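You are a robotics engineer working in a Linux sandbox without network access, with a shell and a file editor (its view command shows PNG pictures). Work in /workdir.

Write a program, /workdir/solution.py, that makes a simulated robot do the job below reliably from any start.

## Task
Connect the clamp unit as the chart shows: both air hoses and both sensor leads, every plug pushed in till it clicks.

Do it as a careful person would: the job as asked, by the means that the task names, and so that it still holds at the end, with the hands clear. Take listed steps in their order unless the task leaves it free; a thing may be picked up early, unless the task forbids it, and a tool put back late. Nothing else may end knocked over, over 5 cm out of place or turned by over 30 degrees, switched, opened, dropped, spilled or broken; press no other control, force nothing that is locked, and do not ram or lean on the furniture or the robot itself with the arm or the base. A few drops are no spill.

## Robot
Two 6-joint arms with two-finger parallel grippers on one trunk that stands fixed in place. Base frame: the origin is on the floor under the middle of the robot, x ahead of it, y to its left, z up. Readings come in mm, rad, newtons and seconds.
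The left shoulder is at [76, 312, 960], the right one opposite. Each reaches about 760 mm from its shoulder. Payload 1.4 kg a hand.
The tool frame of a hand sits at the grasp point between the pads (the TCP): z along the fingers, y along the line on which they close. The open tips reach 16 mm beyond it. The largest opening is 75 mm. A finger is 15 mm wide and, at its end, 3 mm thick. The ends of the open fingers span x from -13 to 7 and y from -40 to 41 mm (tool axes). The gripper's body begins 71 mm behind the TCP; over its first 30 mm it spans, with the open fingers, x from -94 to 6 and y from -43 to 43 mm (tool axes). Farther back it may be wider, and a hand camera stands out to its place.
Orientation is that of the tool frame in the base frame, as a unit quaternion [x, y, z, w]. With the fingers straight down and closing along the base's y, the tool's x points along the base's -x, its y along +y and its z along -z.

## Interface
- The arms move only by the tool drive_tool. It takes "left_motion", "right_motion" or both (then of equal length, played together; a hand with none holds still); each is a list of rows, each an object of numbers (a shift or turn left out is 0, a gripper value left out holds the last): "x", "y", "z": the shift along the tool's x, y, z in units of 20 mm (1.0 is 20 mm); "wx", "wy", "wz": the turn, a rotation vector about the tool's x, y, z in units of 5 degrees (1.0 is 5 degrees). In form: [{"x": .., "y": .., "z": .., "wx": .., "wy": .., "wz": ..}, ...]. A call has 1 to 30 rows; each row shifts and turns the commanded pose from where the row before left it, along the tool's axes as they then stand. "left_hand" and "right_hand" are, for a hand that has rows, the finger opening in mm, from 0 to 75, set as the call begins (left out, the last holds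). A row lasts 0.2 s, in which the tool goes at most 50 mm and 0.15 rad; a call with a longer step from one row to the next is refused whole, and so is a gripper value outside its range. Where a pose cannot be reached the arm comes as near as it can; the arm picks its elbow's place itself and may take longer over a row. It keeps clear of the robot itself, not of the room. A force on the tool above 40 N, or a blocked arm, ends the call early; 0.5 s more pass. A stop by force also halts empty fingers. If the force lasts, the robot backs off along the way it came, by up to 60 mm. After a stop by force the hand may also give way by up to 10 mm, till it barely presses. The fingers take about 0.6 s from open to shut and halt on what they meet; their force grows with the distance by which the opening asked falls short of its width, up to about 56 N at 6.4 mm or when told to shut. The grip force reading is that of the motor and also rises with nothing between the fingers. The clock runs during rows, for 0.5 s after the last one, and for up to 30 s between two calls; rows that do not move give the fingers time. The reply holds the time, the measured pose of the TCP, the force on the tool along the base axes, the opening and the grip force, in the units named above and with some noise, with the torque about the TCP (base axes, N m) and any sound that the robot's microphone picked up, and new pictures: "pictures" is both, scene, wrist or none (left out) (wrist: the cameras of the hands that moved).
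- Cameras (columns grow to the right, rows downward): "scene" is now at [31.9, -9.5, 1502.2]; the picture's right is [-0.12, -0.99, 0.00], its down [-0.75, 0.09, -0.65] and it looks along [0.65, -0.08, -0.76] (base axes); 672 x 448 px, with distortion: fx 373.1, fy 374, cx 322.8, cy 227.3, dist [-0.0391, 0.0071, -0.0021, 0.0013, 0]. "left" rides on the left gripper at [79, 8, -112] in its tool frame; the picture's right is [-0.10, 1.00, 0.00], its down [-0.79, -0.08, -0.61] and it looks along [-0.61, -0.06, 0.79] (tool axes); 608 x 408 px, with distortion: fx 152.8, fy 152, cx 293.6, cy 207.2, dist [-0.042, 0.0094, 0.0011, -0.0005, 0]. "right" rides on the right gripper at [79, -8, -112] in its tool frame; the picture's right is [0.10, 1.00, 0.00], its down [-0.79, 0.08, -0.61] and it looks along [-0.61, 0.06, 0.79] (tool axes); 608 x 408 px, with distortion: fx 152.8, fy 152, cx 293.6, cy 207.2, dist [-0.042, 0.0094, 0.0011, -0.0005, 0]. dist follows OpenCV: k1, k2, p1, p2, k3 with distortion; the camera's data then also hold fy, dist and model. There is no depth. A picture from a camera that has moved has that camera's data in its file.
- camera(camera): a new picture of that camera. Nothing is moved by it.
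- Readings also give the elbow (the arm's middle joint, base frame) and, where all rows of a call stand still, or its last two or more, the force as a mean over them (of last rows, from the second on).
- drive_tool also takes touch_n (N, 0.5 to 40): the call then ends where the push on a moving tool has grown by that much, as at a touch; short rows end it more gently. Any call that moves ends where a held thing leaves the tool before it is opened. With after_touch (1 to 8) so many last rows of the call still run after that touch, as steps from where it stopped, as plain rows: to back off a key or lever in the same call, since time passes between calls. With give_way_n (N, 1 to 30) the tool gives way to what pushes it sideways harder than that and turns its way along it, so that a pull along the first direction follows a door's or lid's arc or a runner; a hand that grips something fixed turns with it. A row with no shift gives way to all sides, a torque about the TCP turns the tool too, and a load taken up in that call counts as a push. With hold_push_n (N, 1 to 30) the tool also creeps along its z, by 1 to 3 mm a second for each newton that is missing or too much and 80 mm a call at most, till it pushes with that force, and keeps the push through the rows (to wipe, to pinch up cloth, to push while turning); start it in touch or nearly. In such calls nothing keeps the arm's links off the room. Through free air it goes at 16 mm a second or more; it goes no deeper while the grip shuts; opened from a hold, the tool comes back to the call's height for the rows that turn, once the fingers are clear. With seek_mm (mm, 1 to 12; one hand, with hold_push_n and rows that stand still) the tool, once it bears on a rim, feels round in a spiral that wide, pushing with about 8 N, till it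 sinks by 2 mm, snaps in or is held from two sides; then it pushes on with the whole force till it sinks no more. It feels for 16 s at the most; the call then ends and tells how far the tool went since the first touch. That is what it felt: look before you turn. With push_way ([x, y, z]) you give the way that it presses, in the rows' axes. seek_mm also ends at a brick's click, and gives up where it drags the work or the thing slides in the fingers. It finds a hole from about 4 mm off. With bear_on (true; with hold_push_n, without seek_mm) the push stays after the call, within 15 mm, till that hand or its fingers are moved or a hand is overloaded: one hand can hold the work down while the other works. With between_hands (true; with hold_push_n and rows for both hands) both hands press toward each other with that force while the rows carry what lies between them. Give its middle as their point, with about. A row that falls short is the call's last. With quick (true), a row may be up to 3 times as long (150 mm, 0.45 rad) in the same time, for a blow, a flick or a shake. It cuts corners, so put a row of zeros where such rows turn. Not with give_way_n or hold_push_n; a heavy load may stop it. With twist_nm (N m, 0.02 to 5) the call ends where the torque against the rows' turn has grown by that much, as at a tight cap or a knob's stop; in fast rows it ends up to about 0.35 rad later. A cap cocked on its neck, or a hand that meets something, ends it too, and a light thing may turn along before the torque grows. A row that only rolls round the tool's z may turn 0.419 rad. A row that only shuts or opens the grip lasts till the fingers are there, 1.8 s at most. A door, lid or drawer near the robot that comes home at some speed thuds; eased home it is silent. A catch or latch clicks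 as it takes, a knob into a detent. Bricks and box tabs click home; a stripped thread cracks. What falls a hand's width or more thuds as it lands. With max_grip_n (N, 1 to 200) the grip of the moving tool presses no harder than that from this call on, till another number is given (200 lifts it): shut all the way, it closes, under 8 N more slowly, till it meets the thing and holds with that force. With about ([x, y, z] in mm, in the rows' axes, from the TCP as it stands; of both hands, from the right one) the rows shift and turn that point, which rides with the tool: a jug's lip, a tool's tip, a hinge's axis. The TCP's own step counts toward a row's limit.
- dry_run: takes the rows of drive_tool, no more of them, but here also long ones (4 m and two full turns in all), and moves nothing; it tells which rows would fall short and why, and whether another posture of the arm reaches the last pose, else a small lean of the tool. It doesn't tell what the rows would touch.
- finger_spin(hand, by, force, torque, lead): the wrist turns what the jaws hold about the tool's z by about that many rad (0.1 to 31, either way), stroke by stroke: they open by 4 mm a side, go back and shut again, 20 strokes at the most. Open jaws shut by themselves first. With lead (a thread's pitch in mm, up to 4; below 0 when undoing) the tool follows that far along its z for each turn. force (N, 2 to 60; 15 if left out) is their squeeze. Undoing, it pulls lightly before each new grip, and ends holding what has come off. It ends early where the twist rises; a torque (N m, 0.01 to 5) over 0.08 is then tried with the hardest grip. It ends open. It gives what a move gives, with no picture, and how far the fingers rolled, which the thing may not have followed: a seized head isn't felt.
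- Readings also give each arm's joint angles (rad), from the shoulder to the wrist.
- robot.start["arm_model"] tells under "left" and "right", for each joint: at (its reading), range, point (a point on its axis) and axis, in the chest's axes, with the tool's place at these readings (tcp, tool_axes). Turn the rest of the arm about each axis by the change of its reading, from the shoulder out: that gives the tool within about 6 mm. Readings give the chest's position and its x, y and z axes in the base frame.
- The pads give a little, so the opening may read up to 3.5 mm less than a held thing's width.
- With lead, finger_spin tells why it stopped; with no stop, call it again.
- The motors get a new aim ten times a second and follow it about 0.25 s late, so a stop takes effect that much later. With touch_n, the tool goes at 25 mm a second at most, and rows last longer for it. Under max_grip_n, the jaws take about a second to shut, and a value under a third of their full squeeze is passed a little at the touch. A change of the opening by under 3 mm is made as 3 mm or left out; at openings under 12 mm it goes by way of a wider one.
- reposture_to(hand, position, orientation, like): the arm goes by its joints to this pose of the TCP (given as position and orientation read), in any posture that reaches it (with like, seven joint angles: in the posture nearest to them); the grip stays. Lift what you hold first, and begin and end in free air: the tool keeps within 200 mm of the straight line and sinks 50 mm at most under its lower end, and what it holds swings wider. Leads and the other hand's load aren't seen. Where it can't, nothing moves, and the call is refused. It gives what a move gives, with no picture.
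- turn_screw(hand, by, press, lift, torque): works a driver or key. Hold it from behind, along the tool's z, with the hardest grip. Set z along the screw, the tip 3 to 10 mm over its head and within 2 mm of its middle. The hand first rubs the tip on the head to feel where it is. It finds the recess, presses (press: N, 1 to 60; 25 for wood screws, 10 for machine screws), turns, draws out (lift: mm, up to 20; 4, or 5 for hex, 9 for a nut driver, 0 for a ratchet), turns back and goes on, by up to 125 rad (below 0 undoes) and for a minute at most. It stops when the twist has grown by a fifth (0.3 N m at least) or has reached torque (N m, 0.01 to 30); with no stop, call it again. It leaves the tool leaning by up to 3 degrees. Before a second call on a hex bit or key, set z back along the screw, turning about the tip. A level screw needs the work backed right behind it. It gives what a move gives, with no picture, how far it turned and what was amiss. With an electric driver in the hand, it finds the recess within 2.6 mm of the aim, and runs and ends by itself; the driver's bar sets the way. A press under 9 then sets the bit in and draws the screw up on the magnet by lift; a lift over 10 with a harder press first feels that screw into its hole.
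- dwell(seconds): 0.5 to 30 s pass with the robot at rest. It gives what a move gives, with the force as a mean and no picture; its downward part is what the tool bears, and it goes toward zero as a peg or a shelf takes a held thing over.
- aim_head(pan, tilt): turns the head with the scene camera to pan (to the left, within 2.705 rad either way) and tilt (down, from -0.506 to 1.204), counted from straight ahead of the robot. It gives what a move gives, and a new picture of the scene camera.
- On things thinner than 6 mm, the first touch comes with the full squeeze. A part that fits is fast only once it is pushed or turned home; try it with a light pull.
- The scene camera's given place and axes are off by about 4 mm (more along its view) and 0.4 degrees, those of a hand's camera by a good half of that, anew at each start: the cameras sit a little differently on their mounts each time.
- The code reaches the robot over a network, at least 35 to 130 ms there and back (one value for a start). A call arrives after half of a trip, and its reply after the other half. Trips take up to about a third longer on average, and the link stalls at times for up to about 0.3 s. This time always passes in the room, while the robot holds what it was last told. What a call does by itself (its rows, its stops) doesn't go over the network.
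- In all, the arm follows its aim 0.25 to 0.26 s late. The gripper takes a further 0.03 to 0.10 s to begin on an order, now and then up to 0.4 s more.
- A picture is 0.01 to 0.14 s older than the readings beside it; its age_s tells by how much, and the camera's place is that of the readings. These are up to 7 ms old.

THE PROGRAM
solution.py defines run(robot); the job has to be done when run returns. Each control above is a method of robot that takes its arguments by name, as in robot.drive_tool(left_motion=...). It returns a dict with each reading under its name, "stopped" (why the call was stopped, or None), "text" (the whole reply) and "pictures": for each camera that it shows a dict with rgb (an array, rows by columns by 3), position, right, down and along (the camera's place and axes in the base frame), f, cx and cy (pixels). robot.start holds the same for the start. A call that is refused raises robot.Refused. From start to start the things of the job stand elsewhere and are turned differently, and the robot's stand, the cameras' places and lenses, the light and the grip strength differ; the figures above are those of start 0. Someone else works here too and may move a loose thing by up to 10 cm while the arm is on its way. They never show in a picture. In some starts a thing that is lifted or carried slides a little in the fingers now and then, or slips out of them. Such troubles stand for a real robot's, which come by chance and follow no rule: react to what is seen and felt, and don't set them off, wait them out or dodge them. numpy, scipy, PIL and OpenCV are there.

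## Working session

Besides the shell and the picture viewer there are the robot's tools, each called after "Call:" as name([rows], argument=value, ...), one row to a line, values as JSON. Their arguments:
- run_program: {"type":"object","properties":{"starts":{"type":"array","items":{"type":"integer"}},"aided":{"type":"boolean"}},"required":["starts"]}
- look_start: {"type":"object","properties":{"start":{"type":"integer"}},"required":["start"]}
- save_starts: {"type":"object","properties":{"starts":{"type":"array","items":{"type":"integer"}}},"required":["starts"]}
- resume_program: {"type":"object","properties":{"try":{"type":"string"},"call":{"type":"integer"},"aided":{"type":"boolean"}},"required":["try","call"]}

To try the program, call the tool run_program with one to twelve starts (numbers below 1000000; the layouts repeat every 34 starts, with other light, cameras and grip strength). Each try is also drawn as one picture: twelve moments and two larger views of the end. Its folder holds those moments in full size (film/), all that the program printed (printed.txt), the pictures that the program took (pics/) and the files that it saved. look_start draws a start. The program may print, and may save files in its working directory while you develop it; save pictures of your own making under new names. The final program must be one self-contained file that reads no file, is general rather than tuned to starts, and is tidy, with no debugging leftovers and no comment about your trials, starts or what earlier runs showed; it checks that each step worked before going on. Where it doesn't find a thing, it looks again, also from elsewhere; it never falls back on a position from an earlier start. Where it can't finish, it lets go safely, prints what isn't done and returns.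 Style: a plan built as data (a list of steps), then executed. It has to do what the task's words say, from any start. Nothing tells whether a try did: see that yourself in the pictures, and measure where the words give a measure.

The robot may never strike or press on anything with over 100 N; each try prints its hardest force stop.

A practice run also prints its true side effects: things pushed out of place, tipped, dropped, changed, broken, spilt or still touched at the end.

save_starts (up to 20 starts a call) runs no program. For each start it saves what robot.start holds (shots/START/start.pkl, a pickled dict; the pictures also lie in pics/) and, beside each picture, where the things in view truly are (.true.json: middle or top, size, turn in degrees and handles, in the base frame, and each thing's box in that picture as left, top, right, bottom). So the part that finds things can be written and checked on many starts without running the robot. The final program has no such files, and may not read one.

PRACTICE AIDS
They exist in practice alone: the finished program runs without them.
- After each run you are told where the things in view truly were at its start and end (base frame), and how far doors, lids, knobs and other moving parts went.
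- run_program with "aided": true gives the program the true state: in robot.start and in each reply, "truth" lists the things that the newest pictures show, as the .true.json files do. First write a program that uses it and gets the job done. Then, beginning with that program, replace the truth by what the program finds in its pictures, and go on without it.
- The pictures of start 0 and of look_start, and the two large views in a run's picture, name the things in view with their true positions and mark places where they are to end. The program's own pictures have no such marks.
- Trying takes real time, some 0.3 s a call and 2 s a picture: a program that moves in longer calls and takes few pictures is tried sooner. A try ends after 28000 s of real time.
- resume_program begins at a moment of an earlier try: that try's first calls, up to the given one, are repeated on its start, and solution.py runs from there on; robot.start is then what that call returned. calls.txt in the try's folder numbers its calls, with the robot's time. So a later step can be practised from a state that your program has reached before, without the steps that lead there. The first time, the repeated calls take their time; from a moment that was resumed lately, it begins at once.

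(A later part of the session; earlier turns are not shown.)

```bash
cd /workdir; cat src/p6_job.py
```

```text
# ---------------------------------------------------------------- the job

GOOD_MATCH = 0.87
ATTEMPTS = 7
TURNING_COST = 9.0
FLEX = 0.2  # mm that the hand gives for each newton, unseen by the readings
AIM_OFFSETS = [(0, 1), (0, 3), (0, -1), (0, 4.5)]
SEARCH_PLACES = [(-90, y, 0) for y in (0, 150, 300, 450, -150, -300, -450)] + [(60, 450, 0), (60, -450, 0)]


def in_fingers(plug):
    """The pose, in the hand's frame, that a plug takes as the pads shut on it."""
    along = unit_vector(plug[:3, 0] * [1, 0, 1])
    up = np.cross(along, EY) * np.sign(along[0]) * -1
    return pose(plug[:3, 3] * [1, 0, 1], np.c_[along, np.cross(up, along), up])


def holds_plug(arm):
    return 10.5 < arm.reading("width") < 15.5


def seat_share(view, lead, socket):
    """How much of the lead's colour shows where the back of a plug in the socket would be."""
    seat = before_socket(socket, PIN_LENGTH)
    image = view.stains(lead, norm(seat[:3, 3] - view.pose[:3, 3]))
    points = carry(seat, np.stack(np.meshgrid(np.arange(-28, -11, 4), (-2.5, 0, 2.5), 0), -1)[:, :, 0])
    return float(view.colours(view.project(points), image)[..., 0].max(0).mean())


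class Job:
    def __init__(self, robot):
        self.robot = robot
        self.arms = [Arm(robot, name) for name in ("left", "right")]
        self.unit = self.head = None
        self.seated = {}  # the lead in each socket that is done
        self.turned = []  # a lead for each time that it was turned round
        self.mirages = []  # a lead and a place for each time that a close look did not find its plug there

    # -------- looking

    def park(self, arm):
        rest = arm.frame @ pose((245, arm.side * 470, 995), attitude(0, 12 * DEG))
        if norm(gap(arm.command, rest)[:3]) > 30:
            above = nudged(arm.command, np.r_[0, 0, max(0, arm.frame[2, 3] + 900 - arm.command[2, 3]), 0, 0, 0])
            arm.follow([above, rest], stride=45)
            lag = gap(arm.command, arm.read)
            if norm(lag[:3]) > 6 or norm(lag[3:]) > 1.5 * DEG:
                say("resync", deg6(lag))  # DEV
                arm.command = arm.read

    def park_both(self):
        for arm in self.arms:
            self.park(arm)

    def head_view(self):
        self.park_both()
        view = View(self.robot.camera(camera="scene")["pictures"]["scene"])
        balance(view, self.head)
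        view.pose = self.head
        return view

    def find_unit(self):
        self.park_both()
        for pan, tilt in ((0, 1.0), (0.15, 0.95), (-0.15, 0.95), (0, 0.8)):
            view = View(self.robot.aim_head(pan=pan, tilt=tilt)["pictures"]["scene"])
            self.unit = find_unit(view)
            if self.unit is not None:
                self.head = view.pose
                for arm in self.arms:
                    arm.set_frame(self.unit)
                say("unit", self.unit[:3, 3], heading_of(self.unit[:3, 0]) / DEG)  # DEV
                return
        raise DeadEnd("the clamp unit is not in view")

    def learn_arms(self):
        """Looks at the unit with each hand, to learn how far the hands are from their readings."""
        for arm in self.arms:
            for y, heading in ((150, 0), (230, -50)):
                arm.move(pose((-90, arm.side * y, 130), attitude(arm.side * heading * DEG, 28 * DEG)),
                         opening=OPENING, picture=True)
                view = arm.look()
                show(arm, "learn %.2f %s" % (view.share, deg6(arm.error.at(arm.joints))))  # DEV
            self.park(arm)

    def sightings(self, view, lead, **where):
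        """What may be loose plugs of the lead in the view, best first, each with its match."""
        for name in self.seated:
            view.hide(carry(before_socket(name, PIN_LENGTH), np.vstack([p for p, _ in plug_pieces(lead)])), view.pose, 1)
        found = find_plugs(view, lead, **where)
        say("   found", lead.name, [(p5(p), round(float(m), 2)) for p, m in found if m > 0.7][:3])  # DEV
        return found

    def likely(self, view, lead, **where):
        """The sightings, those ranked lower that a close look has not borne out before."""
        def doubt(plug):
            return 0.04 * sum(other is lead and norm(place - plug[:3, 3]) < 25 for other, place in self.mirages)

        found = [(plug, match - doubt(plug)) for plug, match in self.sightings(view, lead, **where)]
        return sorted(found, key=lambda sighting: -sighting[1])

    def inspect(self, lead, place):
        """The lead's plugs that a hand's camera sees round a place on the bench."""
        arm = self.arms[int(place[1] < 0)]
        for other in self.arms:
            if other is not arm:
                self.park(other)
        spot = np.array([min(place[0], -40 if abs(place[1]) < 400 else 60) - 30, place[1], 140])
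        arm.move(pose(spot, attitude(heading_of(spot - arm.shoulder) / 2, 15 * DEG)), opening=75, picture=True)
        view = arm.look()
        show(arm, "inspect %.2f" % view.share)  # DEV
        return [plug for plug, match in self.likely(view, lead, near=np.array(place), radius=120) if match > GOOD_MATCH]

    def loose_plugs(self, lead, count):
        """Finds that many loose plugs of the lead: with the head and, failing that, with the hands."""
        found = self.likely(self.head_view(), lead)
        say_truth(self, lead)  # DEV
        plugs = [plug for plug, match in found if match > GOOD_MATCH + 0.04][:count]
        doubtful = [plug[:3, 3] for plug, match in found[len(plugs):] if match > 0.65][:3]
        for place in doubtful + ([] if plugs else SEARCH_PLACES):
            if len(plugs) >= count:
                break
            for plug in self.inspect(lead, place):
                if all(norm(plug[:3, 3] - other[:3, 3]) > 20 for other in plugs):
                    plugs.append(plug)
        return plugs[:count]

    # -------- taking a plug

    def hover(self, lead, plug, grip):
        """Looks at the plug from just above. Gives it as seen from there, and the hand's pose."""
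        arm = grip.arm
        for other in self.arms:
            if other is not arm:
                self.park(other)
        above = hand_for(plug, grip, HOVER)
        high = [pose((*m[:2, 3], max(m[2, 3], 160)), m[:3, :3]) for m in (arm.where, above)]
        arm.move(*high, above, opening=OPENING, picture=True)
        view = arm.look()
        show(arm, "hover %.2f" % view.share)  # DEV
        for seen, match in self.sightings(view, lead, near=plug[:3, 3], radius=45, count=4):
            if match > GOOD_MATCH and norm(seen[:3, 3] - plug[:3, 3]) < 30 and seen[:3, 0] @ plug[:3, 0] > 0.9:
                return seen, view.hand
        self.mirages.append((lead, plug[:3, 3]))
        raise Trouble(f"the plug of the {lead.name} is not where it was")

    def touch_down(self, arm):
        """Lowers the hand till the bench bears it. The joints' friction can feel like a touch."""
        for _ in range(4):
            height = arm.read[2, 3]
            if not arm.shift((0, 0, -35), touch_n=3.5, stride=5, settle=0):
                raise Trouble("the fingers did not meet the bench")
            say("     down", round(arm.read[2, 3] - height, 1), arm.force)  # DEV
            if arm.force[2] > 3 or height - arm.read[2, 3] < 0.8:
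                return

    def take(self, lead, plug, grip):
        """Grips the plug. Gives its pose in the hand's frame."""
        arm = grip.arm
        arm.missed.append((plug[:3, 3], grip))
        plug, hand = self.hover(lead, plug, grip)
        arm.shift(gap(hand, hand_for(plug, grip, 14)), stride=25)
        for _ in range(3):
            self.touch_down(arm)
            view = arm.look()
            sunk = -carry(view.hand, FINGER_HEEL)[2]
            show(arm, "touch %.2f sunk %.1f" % (view.share, sunk))  # DEV
            if sunk < -9:
                raise Trouble("something keeps the fingers off the bench")
            if view.anchored and sunk < -4.5:  # a finger stands on a cable
                sunk = 0.0
            view.pose, hand = (nudged(m, np.r_[0, 0, sunk, 0, 0, 0]) for m in (view.pose, view.hand))
            plug = refit_plug(view, lead, plug)
            miss = gap(hand, hand_for(plug, grip))
            say("   between", p5(plug), "miss", deg6(miss))  # DEV
            if norm(miss[:2]) > 18:
                raise Trouble(f"the plug of the {lead.name} is not between the fingers")
            if abs(miss[:3] @ plug[:3, 0]) < 4 and abs(miss[:3] @ plug[:3, 1]) < 4:
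                break
            arm.shift((0, 0, 9), settle=0)
            arm.shift(miss * [1.2, 1.2, 0, 0, 0, 1], stride=10)
        else:
            raise Trouble("the fingers did not get round the plug")
        arm.grip(0, picture=True)  # DEV
        show(arm, "shut")  # DEV
        if not holds_plug(arm):
            self.let_go(arm)
            raise Trouble(f"the fingers did not shut on the plug of the {lead.name}")
        arm.missed.pop()
        along = (miss[:3] @ plug[:3, 0]) * plug[:3, 0]  # the fingers hide the plug's ends, so this is the least sure
        return in_fingers(inverse(hand) @ nudged(plug, np.r_[-0.6 * along, 0, 0, 0]))

    def bring(self, arm, held, *places, **options):
        """Moves the held plug through these poses."""
        arm.move(*[place @ inverse(held) for place in places], **options)
        if not holds_plug(arm):
            raise Trouble("the plug has slipped in the fingers")

    def let_go(self, arm):
        arm.grip(OPENING)
        arm.shift((0, 0, 70), settle=0)

    def lay_down(self, arm, held, *places):
        self.bring(arm, held, *places, stride=20)
        self.touch_down(arm)
        self.let_go(arm)

    def turn_round(self, lead, plug, grip, place):
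        """Lays a plug that points at the robot down sideways, where it can be taken from behind."""
        say("turn round to", p5(place))  # DEV
        held = self.take(lead, plug, grip)
        self.turned.append(lead)
        self.lay_down(grip.arm, held, *turning_route(grip.arm.where @ held, place))

    def uncross(self, lead, other):
        """Where a U lies across a straight lead, lifts it off and lays it down beside the unit."""
        for _ in range(2):
            view = self.head_view()
            plugs, others = ([plug for plug, match in self.sightings(view, each) if match > 0.8][:2] for each in (lead, other))
            say_truth(self, lead); say_truth(self, other)  # DEV
            if not crosses(plugs, others):
                return
            plug = min(plugs, key=lambda plug: abs(plug[1, 3]))
            side = np.sign(plug[1, 3])
            behind = max(100, max(others, key=lambda end: side * end[1, 3])[0, 3] + 110)
            places = [(less / 10, lying_at((behind - less, side * 380), np.pi), None) for less in (0, 20, 40, 60)]
            cost, grip, place = best_move(plug, places, self.arms, obstacles(self.seated))
            if cost == np.inf:
                raise DeadEnd(f"no hand can lift the {lead.name} off the {other.name}")
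            say("plan uncross", lead.name, p5(plug), grip[1:], p5(place), cost)  # DEV
            held, arm = self.take(lead, plug, grip), grip.arm
            arm.move(*lifting_route(arm.where, place), stride=20)
            self.lay_down(arm, held, *turning_route(place, place)[2:])

    # -------- plugging in

    def line_up(self, arm, held, socket, offset):
        """Brings the plug's tip just before the socket. Gives the view from there and the hand's goal."""
        def goal(depth):
            return nudged(before_socket(socket, depth), np.r_[0, offset, 0, 0, 0]) @ inverse(held)

        self.bring(arm, held, goal(-17) @ held, stride=10)
        arm.shift(gap(arm.where, goal(-14)), stride=5, settle=2)
        step = gap(arm.where, goal(-11))
        for depth, slack in ((-11, 3), (-9, 4), (-8, 6)):
            arm.shift(step, stride=5, settle=2, picture=True)
            view = arm.look()
            show(arm, "front %.2f tip %s" % (view.share, carry(view.hand @ held, TIP * EX) - socket_at(socket)))  # DEV
            say_held(self, view, held)  # DEV
            if not view.anchored:
                raise Trouble(f"the hand's camera does not make out socket {socket}")
            if norm((carry(view.hand @ held, TIP * EX) - socket_at(socket))[1:] - offset) < slack:
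                return view, goal(depth)
            step = 0.7 * gap(view.hand, goal(depth + 2))
        raise Trouble(f"the plug does not come before socket {socket}")

    def push_in(self, arm, held, socket, offset):
        """One go at the socket. Tells whether the plug clicked."""
        tip = carry(held, TIP * EX)
        view, goal = self.line_up(arm, held, socket, offset)
        error = gap(arm.read, view.hand)
        rotation = turn(-error[3:]) @ goal[:3, :3]

        def tip_place():
            return carry(nudged(arm.read, error), tip) - socket_at(socket) + FLEX * min(arm.force[0], 0) * EX

        arm.clicked = False
        for _ in range(13):
            miss = gap(nudged(arm.read, error), goal) * 0.6
            miss[1:3] = 0.6 * (offset - tip_place()[1:]) - np.cross(miss[3:], arm.read[:3, :3] @ tip)[1:]
            miss[0] = 1.0 if -6 < tip_place()[0] < 0 and norm(offset - tip_place()[1:]) > 1 else 2.0
            arm.shift(miss, stride=4, settle=2)
            say("     feel", tip_place(), arm.force)  # DEV
            if tip_place()[0] > 2 or (arm.force[0] < -4 and tip_place()[0] > -4):
                break
        depths = []
        for force in (6, 8, 10, 12, 15, 18, 21, 23, 25, 27, 29, 31):
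            arm.press(force, tip, rotation)
            say("     push", force, tip_place(), arm.force, deg6(gap(nudged(arm.read, error), goal))[3:], extra(arm.reply))  # DEV
            depths.append(tip_place()[0])
            on_rim = force >= 12 and depths[-1] < min(force / 3 - 1.5, depths[0] + 3.5)
            if arm.clicked or on_rim or depths[-1] > 22 or norm(tip_place()[1:] - offset) > 9:
                break
        for force in [f for f in (12, 4, 0) if f < force]:
            arm.press(force, tip, rotation)
        say("     eased", tip_place(), arm.force, arm.clicked)  # DEV
        return arm.clicked

    def plug_in(self, lead, plug, grip, partner, socket):
        arm = grip.arm
        held = self.take(lead, plug, grip)
        say("   held", held[:3, 3], held[:3, 0])  # DEV
        there, back = route(lead, arm.where @ held, partner, socket, self.seated)
        self.bring(arm, held, *there, stride=20, picture=True)
        arm.look()
        for offset in AIM_OFFSETS:
            if self.push_in(arm, held, socket, np.array(offset, float)):
                self.seated[socket] = lead
                self.let_go(arm)
                return
            arm.shift((-14, 0, 0), stride=4)
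        self.lay_down(arm, held, *back)
        raise Trouble(f"the plug did not click into socket {socket}")

    def release(self, arm):
        """Puts whatever the hand holds on the bench, and takes the hand away."""
        def lower():
            here = arm.where
            if abs(here[1, 3]) < 360:
                arm.move(pose((min(here[0, 3], -65), here[1, 3], here[2, 3]), here[:3, :3]), stride=15)
            arm.shift((0, 0, min(0, 35 - here[2, 3])), stride=15)
            self.touch_down(arm)

        width, shut = arm.reading("width"), arm.reading("width") < OPENING - 4
        for action in [lower] * (shut and width > 2) + [lambda: self.let_go(arm)] * shut:
            try:
                action()
            except Trouble as trouble:
                print(f"While letting go: {trouble}")

    def connect_end(self, lead):
        """Takes one loose plug of the lead to its socket; a plug that points the wrong way is turned first."""
        free = [name for name in lead.sockets if name not in self.seated]
        plugs = self.loose_plugs(lead, len(free))
        if not plugs:
            raise DeadEnd(f"no loose plug of the {lead.name} is in view")
        pairs = list(zip(plugs, plugs[::-1] if len(plugs) == 2 else [None]))
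        boxes, options = obstacles(self.seated), []
        for plug, partner in pairs:
            for socket in free:
                cost, grip = best_grip(plug, socket, self.arms, boxes)
                if len(free) == 2:
                    cost += socket_cost(lead, plug, partner, socket, self.seated)
                options.append((cost, self.plug_in, plug, grip, partner, socket))
        effort = TURNING_COST * (1 + self.turned.count(lead))
        if cheapest(options)[0] > effort:
            for plug, partner in pairs:
                cost, grip, place = best_turn(lead, plug, partner, self.arms, self.seated)
                options.append((effort + cost, self.turn_round, plug, grip, place))
        cost, action, *arguments = cheapest(options)
        if cost == np.inf or self.turned.count(lead) > ATTEMPTS:
            raise DeadEnd(f"no hand can take a plug of the {lead.name}")
        grip = arguments[1]  # DEV
        say("plan", lead.name, arguments[3] if len(arguments) > 3 else None, grip.arm.name, "B" if grip.backward else "F", p5(arguments[0]), grip.lean / DEG, grip.skew / DEG, np.array([o[0] for o in options]))  # DEV
        action(lead, *arguments)

    def connect(self, lead):
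        while any(name not in self.seated for name in lead.sockets):
            self.connect_end(lead)

    def check_seats(self):
        """Looks whether every plug that clicked is still in its socket."""
        view = self.head_view()
        for name, lead in list(self.seated.items()):
            say("seat", name, round(seat_share(view, lead, name), 2))  # DEV
            if seat_share(view, lead, name) < 0.4:
                print(f"{lead.name}: the plug has left socket {name}")
                del self.seated[name]

    def attempt(self, action, *arguments):
        """Takes one step of the plan; where it goes wrong, lets go and begins it anew."""
        for _ in range(ATTEMPTS):
            try:
                return action(self, *arguments)
            except Trouble as trouble:
                print(f"In the step {action.__name__}: {trouble}")
                say("TROUBLE", self.robot.n, trouble)  # DEV
                for arm in self.arms:
                    self.release(arm)
                if isinstance(trouble, DeadEnd):
                    return


LEADS = (BLACK, YELLOW, BLUE, GREEN)
PLAN = [
    (Job.find_unit,),
    (Job.learn_arms,),
    (Job.uncross, BLUE, BLACK),
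    (Job.uncross, GREEN, YELLOW),
    *[(Job.connect, lead) for lead in LEADS],
    (Job.check_seats,),
    *[(Job.connect, lead) for lead in LEADS],
    (Job.check_seats,),
]


def run(robot):
    robot = Spy(robot)  # DEV
    job = Job(robot)
    for step in PLAN:
        job.attempt(*step)
        dump_log()  # DEV
        if job.unit is None:
            break
    missing = [f"{lead.name} to {name}" for lead in LEADS for name in lead.sockets if name not in job.seated]
    print("Not done: " + ", ".join(missing) if missing else "All eight plugs clicked and are in their sockets.")
```

```bash
cd /workdir; cat src/p5_plan.py; cat dev/t_press.py; cat dev/dbg.py; cat dev/lg.py
```

```text
# ---------------------------------------------------------------- choosing grips and places

Grip = namedtuple("Grip", "arm backward lean skew")
OPENING = 35.0
HOVER = 65.0
FINGER_HEEL = np.array([5.5, 0.0, 16.0])  # what meets the bench first
FINGER_SLICES = [(16, -8.5, 2), (5, -14.5, 4), (-4, -21, 5.5), (-13, -27, 7.5), (-22, -33, 11), (-30, -38, 14),
                 (-40, -45, 18), (-50, -52, 22), (-60, -62, 26), (-72, -94, 26)]  # z, the least x, the thickness
BACK_WALL = (200, 330, -800, 800, 0, 900)
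LOOP_DEPTH = 170.0  # how far the bend of a lead that lies in a U is behind its plugs
LOOP_WIDTH = 90.0
PLUG_ENDS = np.array([(TIP, 0, 0), (-24, 0, 0)])
TURNING_Y = 405.0
LEANS = {False: (28, 35, 42), True: (14, 21, 28, 35, 42)}  # degrees, forward and backward; the first is the best
DRAW = 80.0  # how much shorter a straight lead gets from side to side as one end is bent to its socket
SPAN = 285.0  # how far to the side of that socket its other plug then lies


def socket_at(name):
    return np.array(SOCKETS[name][0], float)


def before_socket(name, depth):
    """The pose of a plug whose tip is that deep in the socket."""
    return pose(socket_at(name) + (depth - TIP) * EX)


def hand_for(plug, grip, height=0.0):
    """The hand's pose with its fingers round a lying plug, or that much higher."""
    heading = heading_of(plug[:3, 0]) + np.pi * grip.backward + grip.skew
    rotation = attitude(heading, grip.lean)
    place = plug[:3, 3] - 6 * grip.backward * plug[:3, 0] - rotation @ FINGER_TIP
    place[2] = plug[2, 3] - PLUG_RADIUS - (rotation @ FINGER_HEEL)[2] + height
    return pose(place, rotation)


def hand_points(mount):
    """Points all over the hand, its fingers open round a plug."""
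    finger = np.array([(x, OPENING / 2 + y, z) for z, front, thick in FINGER_SLICES
                       for x in np.linspace(front, 6.5, 4) for y in (0, thick)])
    palm = np.stack(np.meshgrid(np.linspace(-94, 6, 5), np.linspace(-43, 43, 5), (-71, -100, -140)), -1)
    camera = mount[:3, 3] + np.stack(np.meshgrid(*[(-17, 0, 17)] * 3), -1)
    return np.vstack([finger, finger * MIRROR, palm.reshape(-1, 3), camera.reshape(-1, 3)])


def obstacles(taken):
    """Boxes round the unit, the chart, the wall and the leads in the taken sockets, each with how far it yields."""
    plugs = [box for _, y, z in map(socket_at, taken)
             for box in ((-44, 0, y - 7, y + 7, z - 7, z + 7, 0), (-70, -44, y - 5, y + 5, z - 12, z + 5, 4))]
    return np.vstack([*[(*box, 0) for box in (*BOXES, CHART, BACK_WALL)], *plugs])


def clearance(points, boxes):
    points = np.asarray(points, float)[:, None]
    return (norm(np.maximum(np.maximum(boxes[:, 0:6:2] - points, points - boxes[:, 1:6:2]), 0)) + boxes[:, 6]).min()


def grip_cost(plug, grip, boxes):
    """How awkward the grip is: infinite where the hand cannot get there."""
    free = clearance(carry(hand_for(plug, grip), hand_points(grip.arm.mount)), boxes)
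    if free < 4:
        return np.inf
    room = min(grip.arm.solve(hand_for(plug, grip, height))[1] for height in (0, HOVER))
    if room < 0.05:
        return np.inf
    again = sum((grip.lean == other.lean) + (grip.skew == other.skew) for place, other in grip.arm.missed
                if grip.backward == other.backward and norm(place - plug[:3, 3]) < 25)
    return ((grip.lean / DEG - LEANS[grip.backward][0]) / (8 + 12 * grip.backward) + abs(grip.skew) / (6 * DEG)
            + max(0, 16 - free) ** 2 / 16 + max(0, 0.2 - room) * 15 + 1.2 * again)


def grips(arms, backward):
    return [Grip(arm, backward, lean * DEG, skew * DEG)
            for arm in arms for lean in LEANS[backward] for skew in (0, -9, 9, -18, 18, -27, 27)]


def cheapest(options):
    return min(options, key=lambda option: option[0])


def best_grip(plug, socket, arms, boxes):
    """The cost and the grip with which the plug can be taken and put into the socket."""
    best = (np.inf, None)
    for grip in grips(arms, False):
        if abs(grip.skew) / (6 * DEG) < best[0]:
            room = grip.arm.solve(hand_for(before_socket(socket, PIN_LENGTH), grip._replace(skew=0)))[1]
            cost = grip_cost(plug, grip, boxes) + max(0, 0.3 - room) * 15 if room > 0.06 else np.inf
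            best = cheapest([best, (cost, grip)])
    return best


def in_loop(plug, partner):
    """Whether the two plugs lie side by side, the lead between them in a U."""
    return partner is not None and plug[:3, 0] @ partner[:3, 0] > -0.2 and norm(plug[:3, 3] - partner[:3, 3]) < 220


def partner_side(plug, partner):
    return np.sign(carry(inverse(plug), partner[:3, 3])[1])


def other_socket(lead, socket):
    return next(name for name in lead.sockets if name != socket)


def socket_cost(lead, plug, partner, socket, taken):
    """Of a lead with both ends loose, how bad it is to begin by putting this plug into that socket."""
    y, other = socket_at(socket)[1], socket_at(other_socket(lead, socket))[1]
    if in_loop(plug, partner):
        # With the left plug in the left socket, its partner comes down clear of the other leads.
        return 0 if partner_side(plug, partner) < 0 and y > other else 25
    middle = partner[1, 3] if partner is not None else plug[1, 3] - 100 * plug[1, 0]
    if (other - y) * (middle - plug[1, 3]) <= 0:
        return 30
    left_at = y + np.sign(other - y) * SPAN
    return 7 * (abs(y) > abs(other)) + 10 * any(abs(socket_at(name)[1] - left_at) < 50 for name in taken)


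def held_at(x, y, z, heading):
    return pose((x, y, z), turn(heading * EZ))


def route(lead, plug, partner, socket, taken):
    """The poses through which a plug goes from the bench to its socket, and those back to the bench."""
    (x, y, _), heading = plug[:3, 3], heading_of(plug[:3, 0])
    front, other = before_socket(socket, -24), other_socket(lead, socket)
    x1, y1, z1 = front[:3, 3]
    first = other not in taken

    def passes(*ys):
        return any(min(ys) - 30 < socket_at(name)[1] < max(ys) + 30 for name in taken)

    if in_loop(plug, partner) and first:
        high = 220 if passes(y, socket_at(other)[1]) else 100
        there = [held_at(x, y, 70, heading), held_at(min(x, -30), max(y, -TURNING_Y), min(high, 120), 0),
                 held_at(x1, max(y, -TURNING_Y), high, 0), held_at(x1, y1, high, 0)]
        return there + [front], [held_at(-80, y1, z1, 0), held_at(-80, y1, 20, 0)]
    if first and abs(np.sin(heading)) > 0.7 and x < -15:
        # The lead is drawn along the unit past the socket and bent on the way back,
        # so that its far end stays where it is and is not swung over the bench's edge.
        side = np.sign(heading)
        z = 85 if passes(y, y1, y1 + side * DRAW) else z1
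        bend = [held_at(-43, y1 + side * DRAW * (1 - max(0, (angle - 20) / 70) ** 1.5), z, side * (90 - angle) * DEG)
                for angle in range(0, 91, 15)]
        return [held_at(x, y, z, heading), *bend], [*bend[::-1], held_at(-60, bend[0][1, 3], 20, side * np.pi / 2)]
    z = 150 if x > -15 and abs(y) < 340 else 95
    there = [held_at(x, y, z, heading), held_at(x1, y1, z, 0)]
    if x > -15 and abs(y) >= 340:
        there.insert(1, held_at(-40, y, z, heading))
    return there + [front], [front, *there[::-1], held_at(x, y, 20, heading)]


def places_round(plug, arm, outline, bend, boxes):
    """Places near a plug, with their costs, at which it would lie well for the arm to take it forward."""
    for x in np.arange(-120, 121, 20):
        for y in plug[1, 3] + np.arange(-140, 141, 20):
            bearing = heading_of((x, y, 0) - arm.shoulder)
            for angle in np.array([-100, -90, -80, -55, 55, 80, 90, 100]) * DEG:
                place = lying_at((x, y), bearing + angle)
                if on_bench(carry(place, outline), 40).all() and on_bench(carry(place, bend), -30).all():
                    free = clearance(carry(place, np.vstack([outline, bend])), boxes)
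                    swing = abs(wrap(bearing + angle - heading_of(plug[:3, 0])))
                    if free > 25:
                        yield norm(place[:3, 3] - plug[:3, 3]) / 100 + swing / 2 + max(0, 50 - free) / 20, place


def places_for_one(plug, arm, boxes, seats):
    """Places for a single plug. With its other end in a socket, it stays only where it points away from that."""
    for cost, place in places_round(plug, arm, PLUG_ENDS, PLUG_ENDS, boxes):
        for name in seats:
            away = place[:3, 3] - (-110, socket_at(name)[1], 0)
            cost += 2 * abs(wrap(heading_of(away) - heading_of(place[:3, 0]))) + abs(norm(away) - 150) / 40
        yield cost, place, place


def places_for_loop(lead, plug, partner, arm, boxes):
    """Places for one plug of a U, each with its cost and with the left plug, which is to be taken then."""
    side = partner_side(plug, partner) * LOOP_WIDTH * EY
    outline = np.vstack([PLUG_ENDS + share * side for share in (0, 1, 1.4)])
    depths = (70, 120, LOOP_DEPTH) if lead.air else (70, 110)
    bend = np.array([share * side - depth * EX for depth in depths for share in (0, 1)])
    for cost, place in places_round(plug, arm, outline, bend, boxes):
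        cost += (place[1, 0] * arm.side > 0) + 2 * (side[1] > 0)
        if not lead.air:
            # A soft lead is not turned as a whole: its partner must be left behind, on the far side.
            cost += max(0, place[0, 3] + 70 - partner[0, 3]) / 10 + 30 * ((place[:3, :3] @ side)[0] < 0)
        yield cost, place, place @ pose(np.maximum(side, 0))
    if abs(plug[0, 3]) > 60:  # it may first be fetched, unturned, to where there is reach and room
        yield 6.0, lying_at((0, arm.side * 430 + side[1] / 2), np.pi), None


def best_move(plug, places, arms, boxes, server=None):
    """The cost, the grip and the place with which the plug is best laid at one of the places.

    Each place comes with its cost and with the plug, if any, that the server is to take afterward.
    """
    takes = {}
    for grip in grips(arms, True) + grips(arms, False):
        square = grip._replace(skew=0)
        takes[square] = cheapest([takes.get(square, (np.inf, None)), (grip_cost(plug, grip, boxes), grip)])
    best = (np.inf, None, None)
    for cost, place, following in sorted(places, key=lambda option: option[0])[:300]:
        if cost + cheapest(takes.values())[0] >= best[0]:
            break
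        if following is not None:
            cost += grip_cost(following, grips([server], False)[0], boxes)
        for square, (more, grip) in takes.items():
            if cost + more < best[0]:
                best = cheapest([best, (cost + more + grip_cost(place, square, boxes), grip, place)])
    return best


def best_turn(lead, plug, partner, arms, taken):
    """The cost, the grip and the place with which a plug can be laid down so as to be taken forward."""
    boxes, server = obstacles(taken), arms[int(socket_at(lead.sockets[1])[1] < 0)]
    if in_loop(plug, partner):
        places = places_for_loop(lead, plug, partner, server, boxes)
    else:
        places = places_for_one(plug, server, boxes, [name for name in lead.sockets if name in taken])
    return best_move(plug, places, arms, boxes, server)


def turning_route(plug, place):
    """The plug is turned well inside the bench's side edge, for its partner swings round it."""
    (x, y, _), heading = place[:3, 3], heading_of(place[:3, 0])
    inside = max(abs(plug[1, 3]), TURNING_Y)
    return [held_at(*plug[:2, 3], 110, heading_of(plug[:3, 0])), held_at(x, np.clip(y, -inside, inside), 110, heading),
            held_at(x, y, 110, heading), held_at(x, y, 21, heading)]


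def crosses(plugs, others):
    """Whether the cable behind one of the plugs passes over or under the straight lead with the other plugs."""
    def apart(a, b, points):
        return np.prod(np.cross(b - a, points - a)[:, 2]) < 0

    ends = np.array([carry(other, (TIP + 5) * EX) for other in others] + [carry(other, -400 * EX) for other in others])[:2]
    legs = [carry(plug, np.outer((0, -130), EX)) for plug in plugs]
    return len(others) > 0 and any(apart(*ends, leg) and apart(*leg, ends) for leg in legs)


def lifting_route(hand, place):
    """The hand's poses that lift a U clear by its inner plug, and trail the other plug to beside the place."""
    (x, y, _), (x1, y1, _) = hand[:3, 3], place[:3, 3]
    out = np.sign(y1)
    return [nudged(hand, np.r_[0, 0, 60, 0, 0, 0])] + [pose(point, attitude(0, lean * DEG)) for point, lean in (
        ((x + 30, y, 200), 35), ((x + 80, y + 30 * out, 330), 50),
        ((x1 - 50, y1 + 70 * out, 310), 55), ((x1 + 30, y1 + 40 * out, 220), 62))]
exec(open('dev/replay2.py').read())
run,n0,n1,name=sys.argv[1],int(sys.argv[2]),int(sys.argv[3]),sys.argv[4]
st=int(run.split('start')[1]); L=pickle.load(open(f'runs/{run}/log.pkl','rb'))
class R: start=pickle.load(open(f'shots/{st%34}/start.pkl','rb'))
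a=Arm(R,name)
l=next(l for l in open(f'runs/{run}/dbg.txt') if l.startswith(f'{n0} front'))
lag=nums(re.search(r'lag \[(.*?)\]',l)[1])*[1,1,1,DEG,DEG,DEG]
a.reply=L[n0-1][2]; cmd=nudged(a.read,-lag)
F0=None
for n in range(n0+1,n1+1):
    _,k,rep=L[n-1]
    for r in k[name+'_motion']:
        cmd=cmd@pose(np.array([r['x'],r['y'],r['z']])*20,turn(np.array([r['wx'],r['wy'],r['wz']])*5*DEG))
    a.reply=rep
    qc,room=a.solve(cmd); qr=a.solve(a.read)[0]; J=a.forward(qr)[1]
    W=-np.linalg.solve(J.T,STIFFNESS*(qc-qr))
    print(n,'dq deg',np.round((qc-qr)/DEG,1),'room %.2f'%room,'lag',deg6(gap(a.read,cmd)),'pred',np.round(W[:3],1),'read',np.round(a.force,1),np.round(rep[name+'_wrist_torque'],2))


# ================= development only
import pickle as _pk, time as _tm
np.set_printoptions(precision=2, suppress=True, linewidth=200)
_LOG = []
def say(*a):
    with open('dbg.txt', 'a') as f: print(*a, file=f)
def deg6(e): return np.round(np.asarray(e) * [1, 1, 1, 1 / DEG, 1 / DEG, 1 / DEG], 1)
class Spy:
    def __init__(s, robot): s.r = robot; s.start = robot.start; s.Refused = robot.Refused; s.n = 0; s.truth = robot.start.get('truth')
    def __getattr__(s, name):
        def call(**k):
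            rep = getattr(s.r, name)(**k); s.n += 1
            if rep.get('truth'): s.truth = rep['truth']
            _LOG.append((name, k, {a: b for a, b in rep.items() if a != 'pictures'}))
            for c, p in rep.get('pictures', {}).items():
                _pk.dump({a: b for a, b in p.items() if a != 'rgb'}, open(f'c{s.n:03d}_{c}.pk', 'wb'))
            return rep
        return call
def dump_log(): _pk.dump(_LOG, open('log.pkl', 'wb'))
def extra(rep): return [l for l in rep['text'].split('\n') if not any(l.startswith(p) for p in ('left_', 'right_', 'chest', 'head', 'time_s', 'left joints', 'right joints'))]
def show(arm, tag=''):
    r = arm.reply
    say(arm.robot.n, tag, 't', r['time_s'], 'at', arm.where[:3, 3], 'lag', deg6(gap(arm.command, arm.read)), 'F', arm.reading('contact_force'), 'w', arm.reading('width'), arm.reading('gripper_force'), extra(r))
def true_plugs(robot, unit, colour):
    return [(carry(inverse(unit), t['centre']), t['yaw'], t['tilt']) for t in robot.truth if 'plug' in t['name'] and colour in t['name']]
def p5(p): return np.round(np.r_[p[:3,3],-np.arcsin(p[2,0])/DEG,heading_of(p[:,0])/DEG],1)
def say_truth(job, lead):
    if job.robot.truth: say('   truth', [(np.round(c), y, t) for c, y, t in true_plugs(job.robot, job.unit, lead.name.split()[0])])
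def say_held(job, view, held):
    if job.robot.truth:
        P = view.hand @ held
        c = [(carry(inverse(job.unit), t['centre']), t['yaw'], t['tilt']) for t in job.robot.truth if 'plug' in t['name']]
        if c:
            c = min(c, key=lambda t: norm(t[0] - P[:3, 3])); say('   true held', np.round(c[0] - carry(P, 4.5 * EX)), c[1], c[2])
import sys,re,pickle
run=sys.argv[1]; pat=sys.argv[2] if len(sys.argv)>2 and sys.argv[2] else '^(?! (feel|push|down|true held|held))'
lo,hi=(int(sys.argv[3]),int(sys.argv[4])) if len(sys.argv)>4 else (0,1e9); n=0
for l in open(f'runs/{run}/dbg.txt'):
    l=re.sub(r' +',' ',l.replace('array','').replace('((','(').rstrip()); l=re.sub(r"'stops so far[^']*',? ?",'',l); l=re.sub(r'\["stopped in row.*as was asked.*','[touch]',l); l=re.sub(r' lag \[[^]]*\]','',l); l=re.sub(r' t [\d.]+ at',' at',l).replace(' []','').replace('[ ','[').replace(' ,',',').replace(' ]',']')
    if re.match(r'\d+ ',l): n=int(l.split()[0])
    if not re.search(pat,l) or not lo<=n<=hi: continue
    print(l[:180])
```

```bash
cd /workdir; ls runs | tail -30; python3 dev/lg.py 028_start181 'push|feel|TROUBLE|plan|front|eased' 165 196
```

```text
026_start156
026_start158
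026_start159
026_start160
026_start166
026_start167
027_start158
027_start159
027_start170
027_start171
027_start172
027_start173
027_start174
027_start175
027_start176
027_start177
027_start178
027_start179
028_start152
028_start176
028_start177
028_start180
028_start181
028_start182
028_start183
028_start184
028_start185
028_start186
028_start187
028_start188
179 front 0.68 tip [-10.14 -2. 2.07] at [-49.56 224.35 60.98] F [-1.7, 0.2, 0.4] w 12.7 52.2
 feel [-8.8 -0.68 1.67] [-1.8 -0.21 0.39]
 feel [-5.6 -0.46 1.25] [-1.86 -0.1 0.19]
 feel [-2.48 0.2 0.87] [-1.55 -0.03 0.28]
 feel [-0.8 0.21 0.89] [-2.04 -0.61 0.49]
 feel [-1.08 0.03 0.85] [-4.58 0.03 4.89]
 push 6 [0.39 0.4 1.93] [-2.92 -0.37 2.13] [0.1 -0.2 -0.2]
 push 8 [2.63 -0.18 3.33] [-3.92 -0.15 -3.64] [0.1 0.7 -0.2]
 push 10 [3.56 -0.55 4.03] [-10.68 0.14 -5.] [0.2 0.5 0.]
 push 12 [3.86 -0.14 3.65] [-7.57 -0.24 -2.98] [0.1 0.4 -0.1]
 push 15 [6.47 -0.57 4.81] [-10.33 0.14 -7.77] [0. 0.8 0.1]
 push 18 [7.93 -1.73 5.11] [-14.04 0.24 -6.88] [0. 0.8 0.2]
 push 21 [8.6 -0.93 5.15] [-18.4 0.32 -4.34] [0. 0.4 0.2]
 push 23 [9.27 0.01 5.37] [-19.79 -0.16 -4.45] [-0.1 0.2 -0.]
TROUBLE 193 the left arm: stopped in row 6 (left hand): the arm was blocked; the commanded pose is now the measured one
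plan blue hose 4 left F [-54.4 232.1 7.2 1. 1.1] 35.0 9.0 [3.28 28.28 25. 25.]
```

```bash
cd /workdir; export OMP_NUM_THREADS=1 OPENBLAS_NUM_THREADS=1; python3 dev/t_press.py 028_start181 179 193 left; python3 dev/lg.py 028_start181 'push|feel|TROUBLE|plan|front|eased|held|between' 150 180 | head -40; python3 dev/lg.py 028_start181 'push|TROUBLE|plan|front|eased|held' 196 260 | head -70
```

```text
180 dq deg [-0.9  1.  -0.9 -0.1  0.6  0.6] room 0.74 lag [ 4.1  7.  -1.7  0.2 -0.   1.7] pred [-32.9  -8.    9.9] read [-1.8 -0.2  0.4] [ 0.   -0.04  0.01]
181 dq deg [-0.9  0.9 -0.9  0.3  0.6  0.6] room 0.75 lag [ 2.9  7.1 -1.5  0.2  0.3  1.8] pred [-32.1  -7.8   7.3] read [-1.9 -0.1  0.2] [-0.02 -0.02 -0.06]
182 dq deg [-0.9  0.6 -0.7  0.3  0.5  0.3] room 0.77 lag [ 1.8  7.  -1.3  0.3  0.3  1.4] pred [-23.4  -8.3   5.3] read [-1.6 -0.   0.3] [ 0.05 -0.03 -0.03]
183 dq deg [-0.9  0.7 -0.7  0.3  0.4  0. ] room 0.78 lag [ 2.   7.  -1.2  0.3  0.2  1.2] pred [-24.2  -8.5   5.3] read [-2.  -0.6  0.5] [-0.02 -0.02 -0.01]
184 dq deg [-1.   0.8 -0.6 -0.4  0.3 -0.1] room 0.79 lag [ 3.7  7.1 -1.4  0.3 -0.2  1.1] pred [-24.   -8.9   8.1] read [-4.6  0.1  4.9] [ 0.   -0.18 -0.06]
185 dq deg [-0.9  0.5 -0.5 -3.6  0.5 -0.2] room 0.79 lag [16.3  7.   4.9  0.5 -3.6  1. ] pred [-15.8  -8.2   7.6] read [-2.9 -0.4  2.1] [-0.02 -0.11 -0.01]
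186 dq deg [-0.9  0.3 -1.1 -7.8  0.3 -0.4] room 0.79 lag [36.8  6.8 17.5  0.3 -8.6  0.8] pred [-23.8  -8.9   5.4] read [-3.9 -0.1 -3.6] [-0.02  0.21  0.01]
187 dq deg [ -0.9   0.2  -1.  -10.7   0.3  -0.3] room 0.81 lag [ 47.8   6.6  24.6   0.3 -11.6   0.8] pred [-21.   -8.4   6.6] read [-10.7   0.2  -5. ] [-0.04  0.2   0.01]
188 dq deg [-0.8  0.4 -1.4 -9.6  0.4 -0.4] room 0.81 lag [ 45.    6.5  21.6   0.4 -10.5   0.8] pred [-32.   -7.6   7.7] read [-7.6 -0.2 -3. ] [-0.01  0.25 -0.02]
189 dq deg [ -0.8   0.3  -1.5 -12.4   0.3  -0.3] room 0.82 lag [ 56.2   6.1  30.    0.2 -13.6   0.8] pred [-32.9  -7.5   7.8] read [-10.3   0.2  -7.8] [-0.01  0.35  0.03]
190 dq deg [ -1.    0.3  -1.8 -14.5   0.4  -0.2] room 0.84 lag [ 65.5   7.3  37.3   0.1 -16.    1.1] pred [-37.   -8.8   7.4] read [-14.    0.3  -6.9] [-0.02  0.3   0.01]
191 dq deg [ -0.8   0.2  -1.8 -17.3   0.7   0.1] room 0.85 lag [ 75.1   6.7  45.    0.1 -18.9   1.3] pred [-35.1  -7.1   8.3] read [-18.4   0.4  -4.3] [-0.04  0.28 -0.01]
192 dq deg [ -0.8   0.2  -1.7 -19.5   0.6   0.1] room 0.86 lag [ 81.8   6.5  50.1   0.1 -21.    1.3] pred [-32.4  -7.   10.9] read [-19.8  -0.   -4.4] [-0.01  0.3   0.02]
193 dq deg [ -0.9  -0.1  -2.  -21.9   0.3   0. ] room 0.86 lag [ 91.8   6.3  60.   -0.2 -23.9   1.2] pred [-34.2  -8.1   8.7] read [-20.6   0.4  -1.6] [0.06 0.07 0.  ]
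 between [56.5 391.1 7.1 -0.2 -177.5] miss [1.1 0.9 -0.1 -0.1 0.1 -0.]
plan blue hose 4 left F [42.6 433.8 7.2 0.7 -67.1] 28.0 0.0 [0.24 25.24 28. 28.]
 between [39.9 436.1 7. 0.8 -66.2] miss [-4.8 6. -0.2 0.6 0.2 0.5]
 between [41.4 432.7 7.1 0.5 -66.1] miss [3.6 -3.2 -0. 1.1 0.3 0.2]
 between [41.8 432.4 7.1 0.7 -66.3] miss [0.8 -1. -0.1 0.8 0.7 0.1]
 held [-2.34 0. 12.26] [-0.87 0. 0.5]
179 front 0.68 tip [-10.14 -2. 2.07] at [-49.56 224.35 60.98] F [-1.7, 0.2, 0.4] w 12.7 52.2
 true held [-3. -1. -2.] 89.0 91
 feel [-8.8 -0.68 1.67] [-1.8 -0.21 0.39]
 feel [-5.6 -0.46 1.25] [-1.86 -0.1 0.19]
 feel [-2.48 0.2 0.87] [-1.55 -0.03 0.28]
 feel [-0.8 0.21 0.89] [-2.04 -0.61 0.49]
 feel [-1.08 0.03 0.85] [-4.58 0.03 4.89]
 push 6 [0.39 0.4 1.93] [-2.92 -0.37 2.13] [0.1 -0.2 -0.2]
 push 8 [2.63 -0.18 3.33] [-3.92 -0.15 -3.64] [0.1 0.7 -0.2]
 push 10 [3.56 -0.55 4.03] [-10.68 0.14 -5.] [0.2 0.5 0.]
 push 12 [3.86 -0.14 3.65] [-7.57 -0.24 -2.98] [0.1 0.4 -0.1]
 push 15 [6.47 -0.57 4.81] [-10.33 0.14 -7.77] [0. 0.8 0.1]
 push 18 [7.93 -1.73 5.11] [-14.04 0.24 -6.88] [0. 0.8 0.2]
 push 21 [8.6 -0.93 5.15] [-18.4 0.32 -4.34] [0. 0.4 0.2]
 push 23 [9.27 0.01 5.37] [-19.79 -0.16 -4.45] [-0.1 0.2 -0.]
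TROUBLE 193 the left arm: stopped in row 6 (left hand): the arm was blocked; the commanded pose is now the measured one
plan blue hose 4 left F [-54.4 232.1 7.2 1. 1.1] 35.0 9.0 [3.28 28.28 25. 25.]
TROUBLE 202 the plug of the blue hose is not where it was
plan blue hose 4 left F [-54.4 232.1 7.2 1. 1.2] 42.0 0.0 [25. 25. 3.52 28.52]
TROUBLE 205 the plug of the blue hose is not where it was
plan blue hose 4 left F [-54.5 229.4 7.3 3.2 9.3] 28.0 18.0 [25. 25. 3.37 28.37]
 held [-1.75 0. 12.02] [-0.8 -0. 0.59]
218 front 0.71 tip [-11.15 0.36 0.41] at [-51.3 225.89 58.88] F [-1.5, 0.4, 0.1] w 13.6 52.0
 true held [-10. -0. 4.] 89.0 83
 push 6 [5.57 -0.85 3.69] [-6.27 0.34 1.2] [-0. 0.7 0.1]
 push 8 [5.97 -0.7 4.37] [-7.32 0.54 -1.25] [-0.1 0.2 0.]
 push 10 [6.22 0.5 4.05] [-6.62 0.17 1.75] [-0.1 0.3 0.]
 push 12 [6.74 0.68 5.92] [-12.81 0.07 -2.51] [-0.1 0.6 -0.1]
 push 15 [6.36 1.65 5.97] [-14.23 -0.38 -2.58] [-0.1 0. -0.2]
 push 18 [6.64 1.52 6.07] [-13.92 -0.57 -0.26] [0. 0.2 -0.2]
 push 21 [7.21 -0.07 7.27] [-18.64 0.38 -3.81] [0.1 0.2 0.1]
 push 23 [7.24 0.55 7.37] [-21.96 -0. -1.06] [0. 0.2 -0.]
 push 25 [7.22 1.13 7.55] [-24.13 -0.02 0.05] [0. 0.3 -0.2]
TROUBLE 237 the left arm: stopped in row 5 (left hand): the arm was blocked; the commanded pose is now the measured one
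plan blue hose 4 left F [-54.6 223.3 7.2 3.2 -1.8] 28.0 0.0 [25. 25. 1.38 26.38]
 held [-2.29 0. 12.27] [-0.81 0. 0.59]
254 front 0.70 tip [-12.89 0.95 -0.] at [-53.49 225.81 58.53] F [-1.6, -0.7, 0.9] w 13.8 52.3
 true held [-12. -1. 4.] 90.0 82
 push 6 [6.9 -1.79 3.73] [-4.2 0.3 0.29] [-0. 0.5 0.1]
 push 8 [7.03 -1.41 4.25] [-7.44 0.43 -0.18] [-0.2 0.4 0.]
 push 10 [7.33 0.25 4.49] [-9.62 -0.21 0.52] [-0.2 0. -0.2]
 push 12 [7.77 -0.33 5.37] [-9.16 -0.18 0.54] [-0.2 0.3 -0.1]
 push 15 [7.96 0.28 6.85] [-16.26 0. -3.4] [0.1 0.4 -0.1]
 push 18 [7.6 0.14 6.45] [-17.07 -0.17 -0.54] [-0.1 0.4 -0.]
 push 21 [8.39 -0.56 7.05] [-17.63 0.19 -3.33] [0.2 0.4 -0.1]
 push 23 [7.42 -0.48 6.99] [-25.68 0.36 2.71] [0.2 0. 0.1]
 push 25 [7.81 0.27 7.11] [-25.67 -0.06 1.88] [0.1 -0.1 0.]
TROUBLE 271 the left arm: stopped in row 5 (left hand): the arm was blocked; the commanded pose is now the measured one
```

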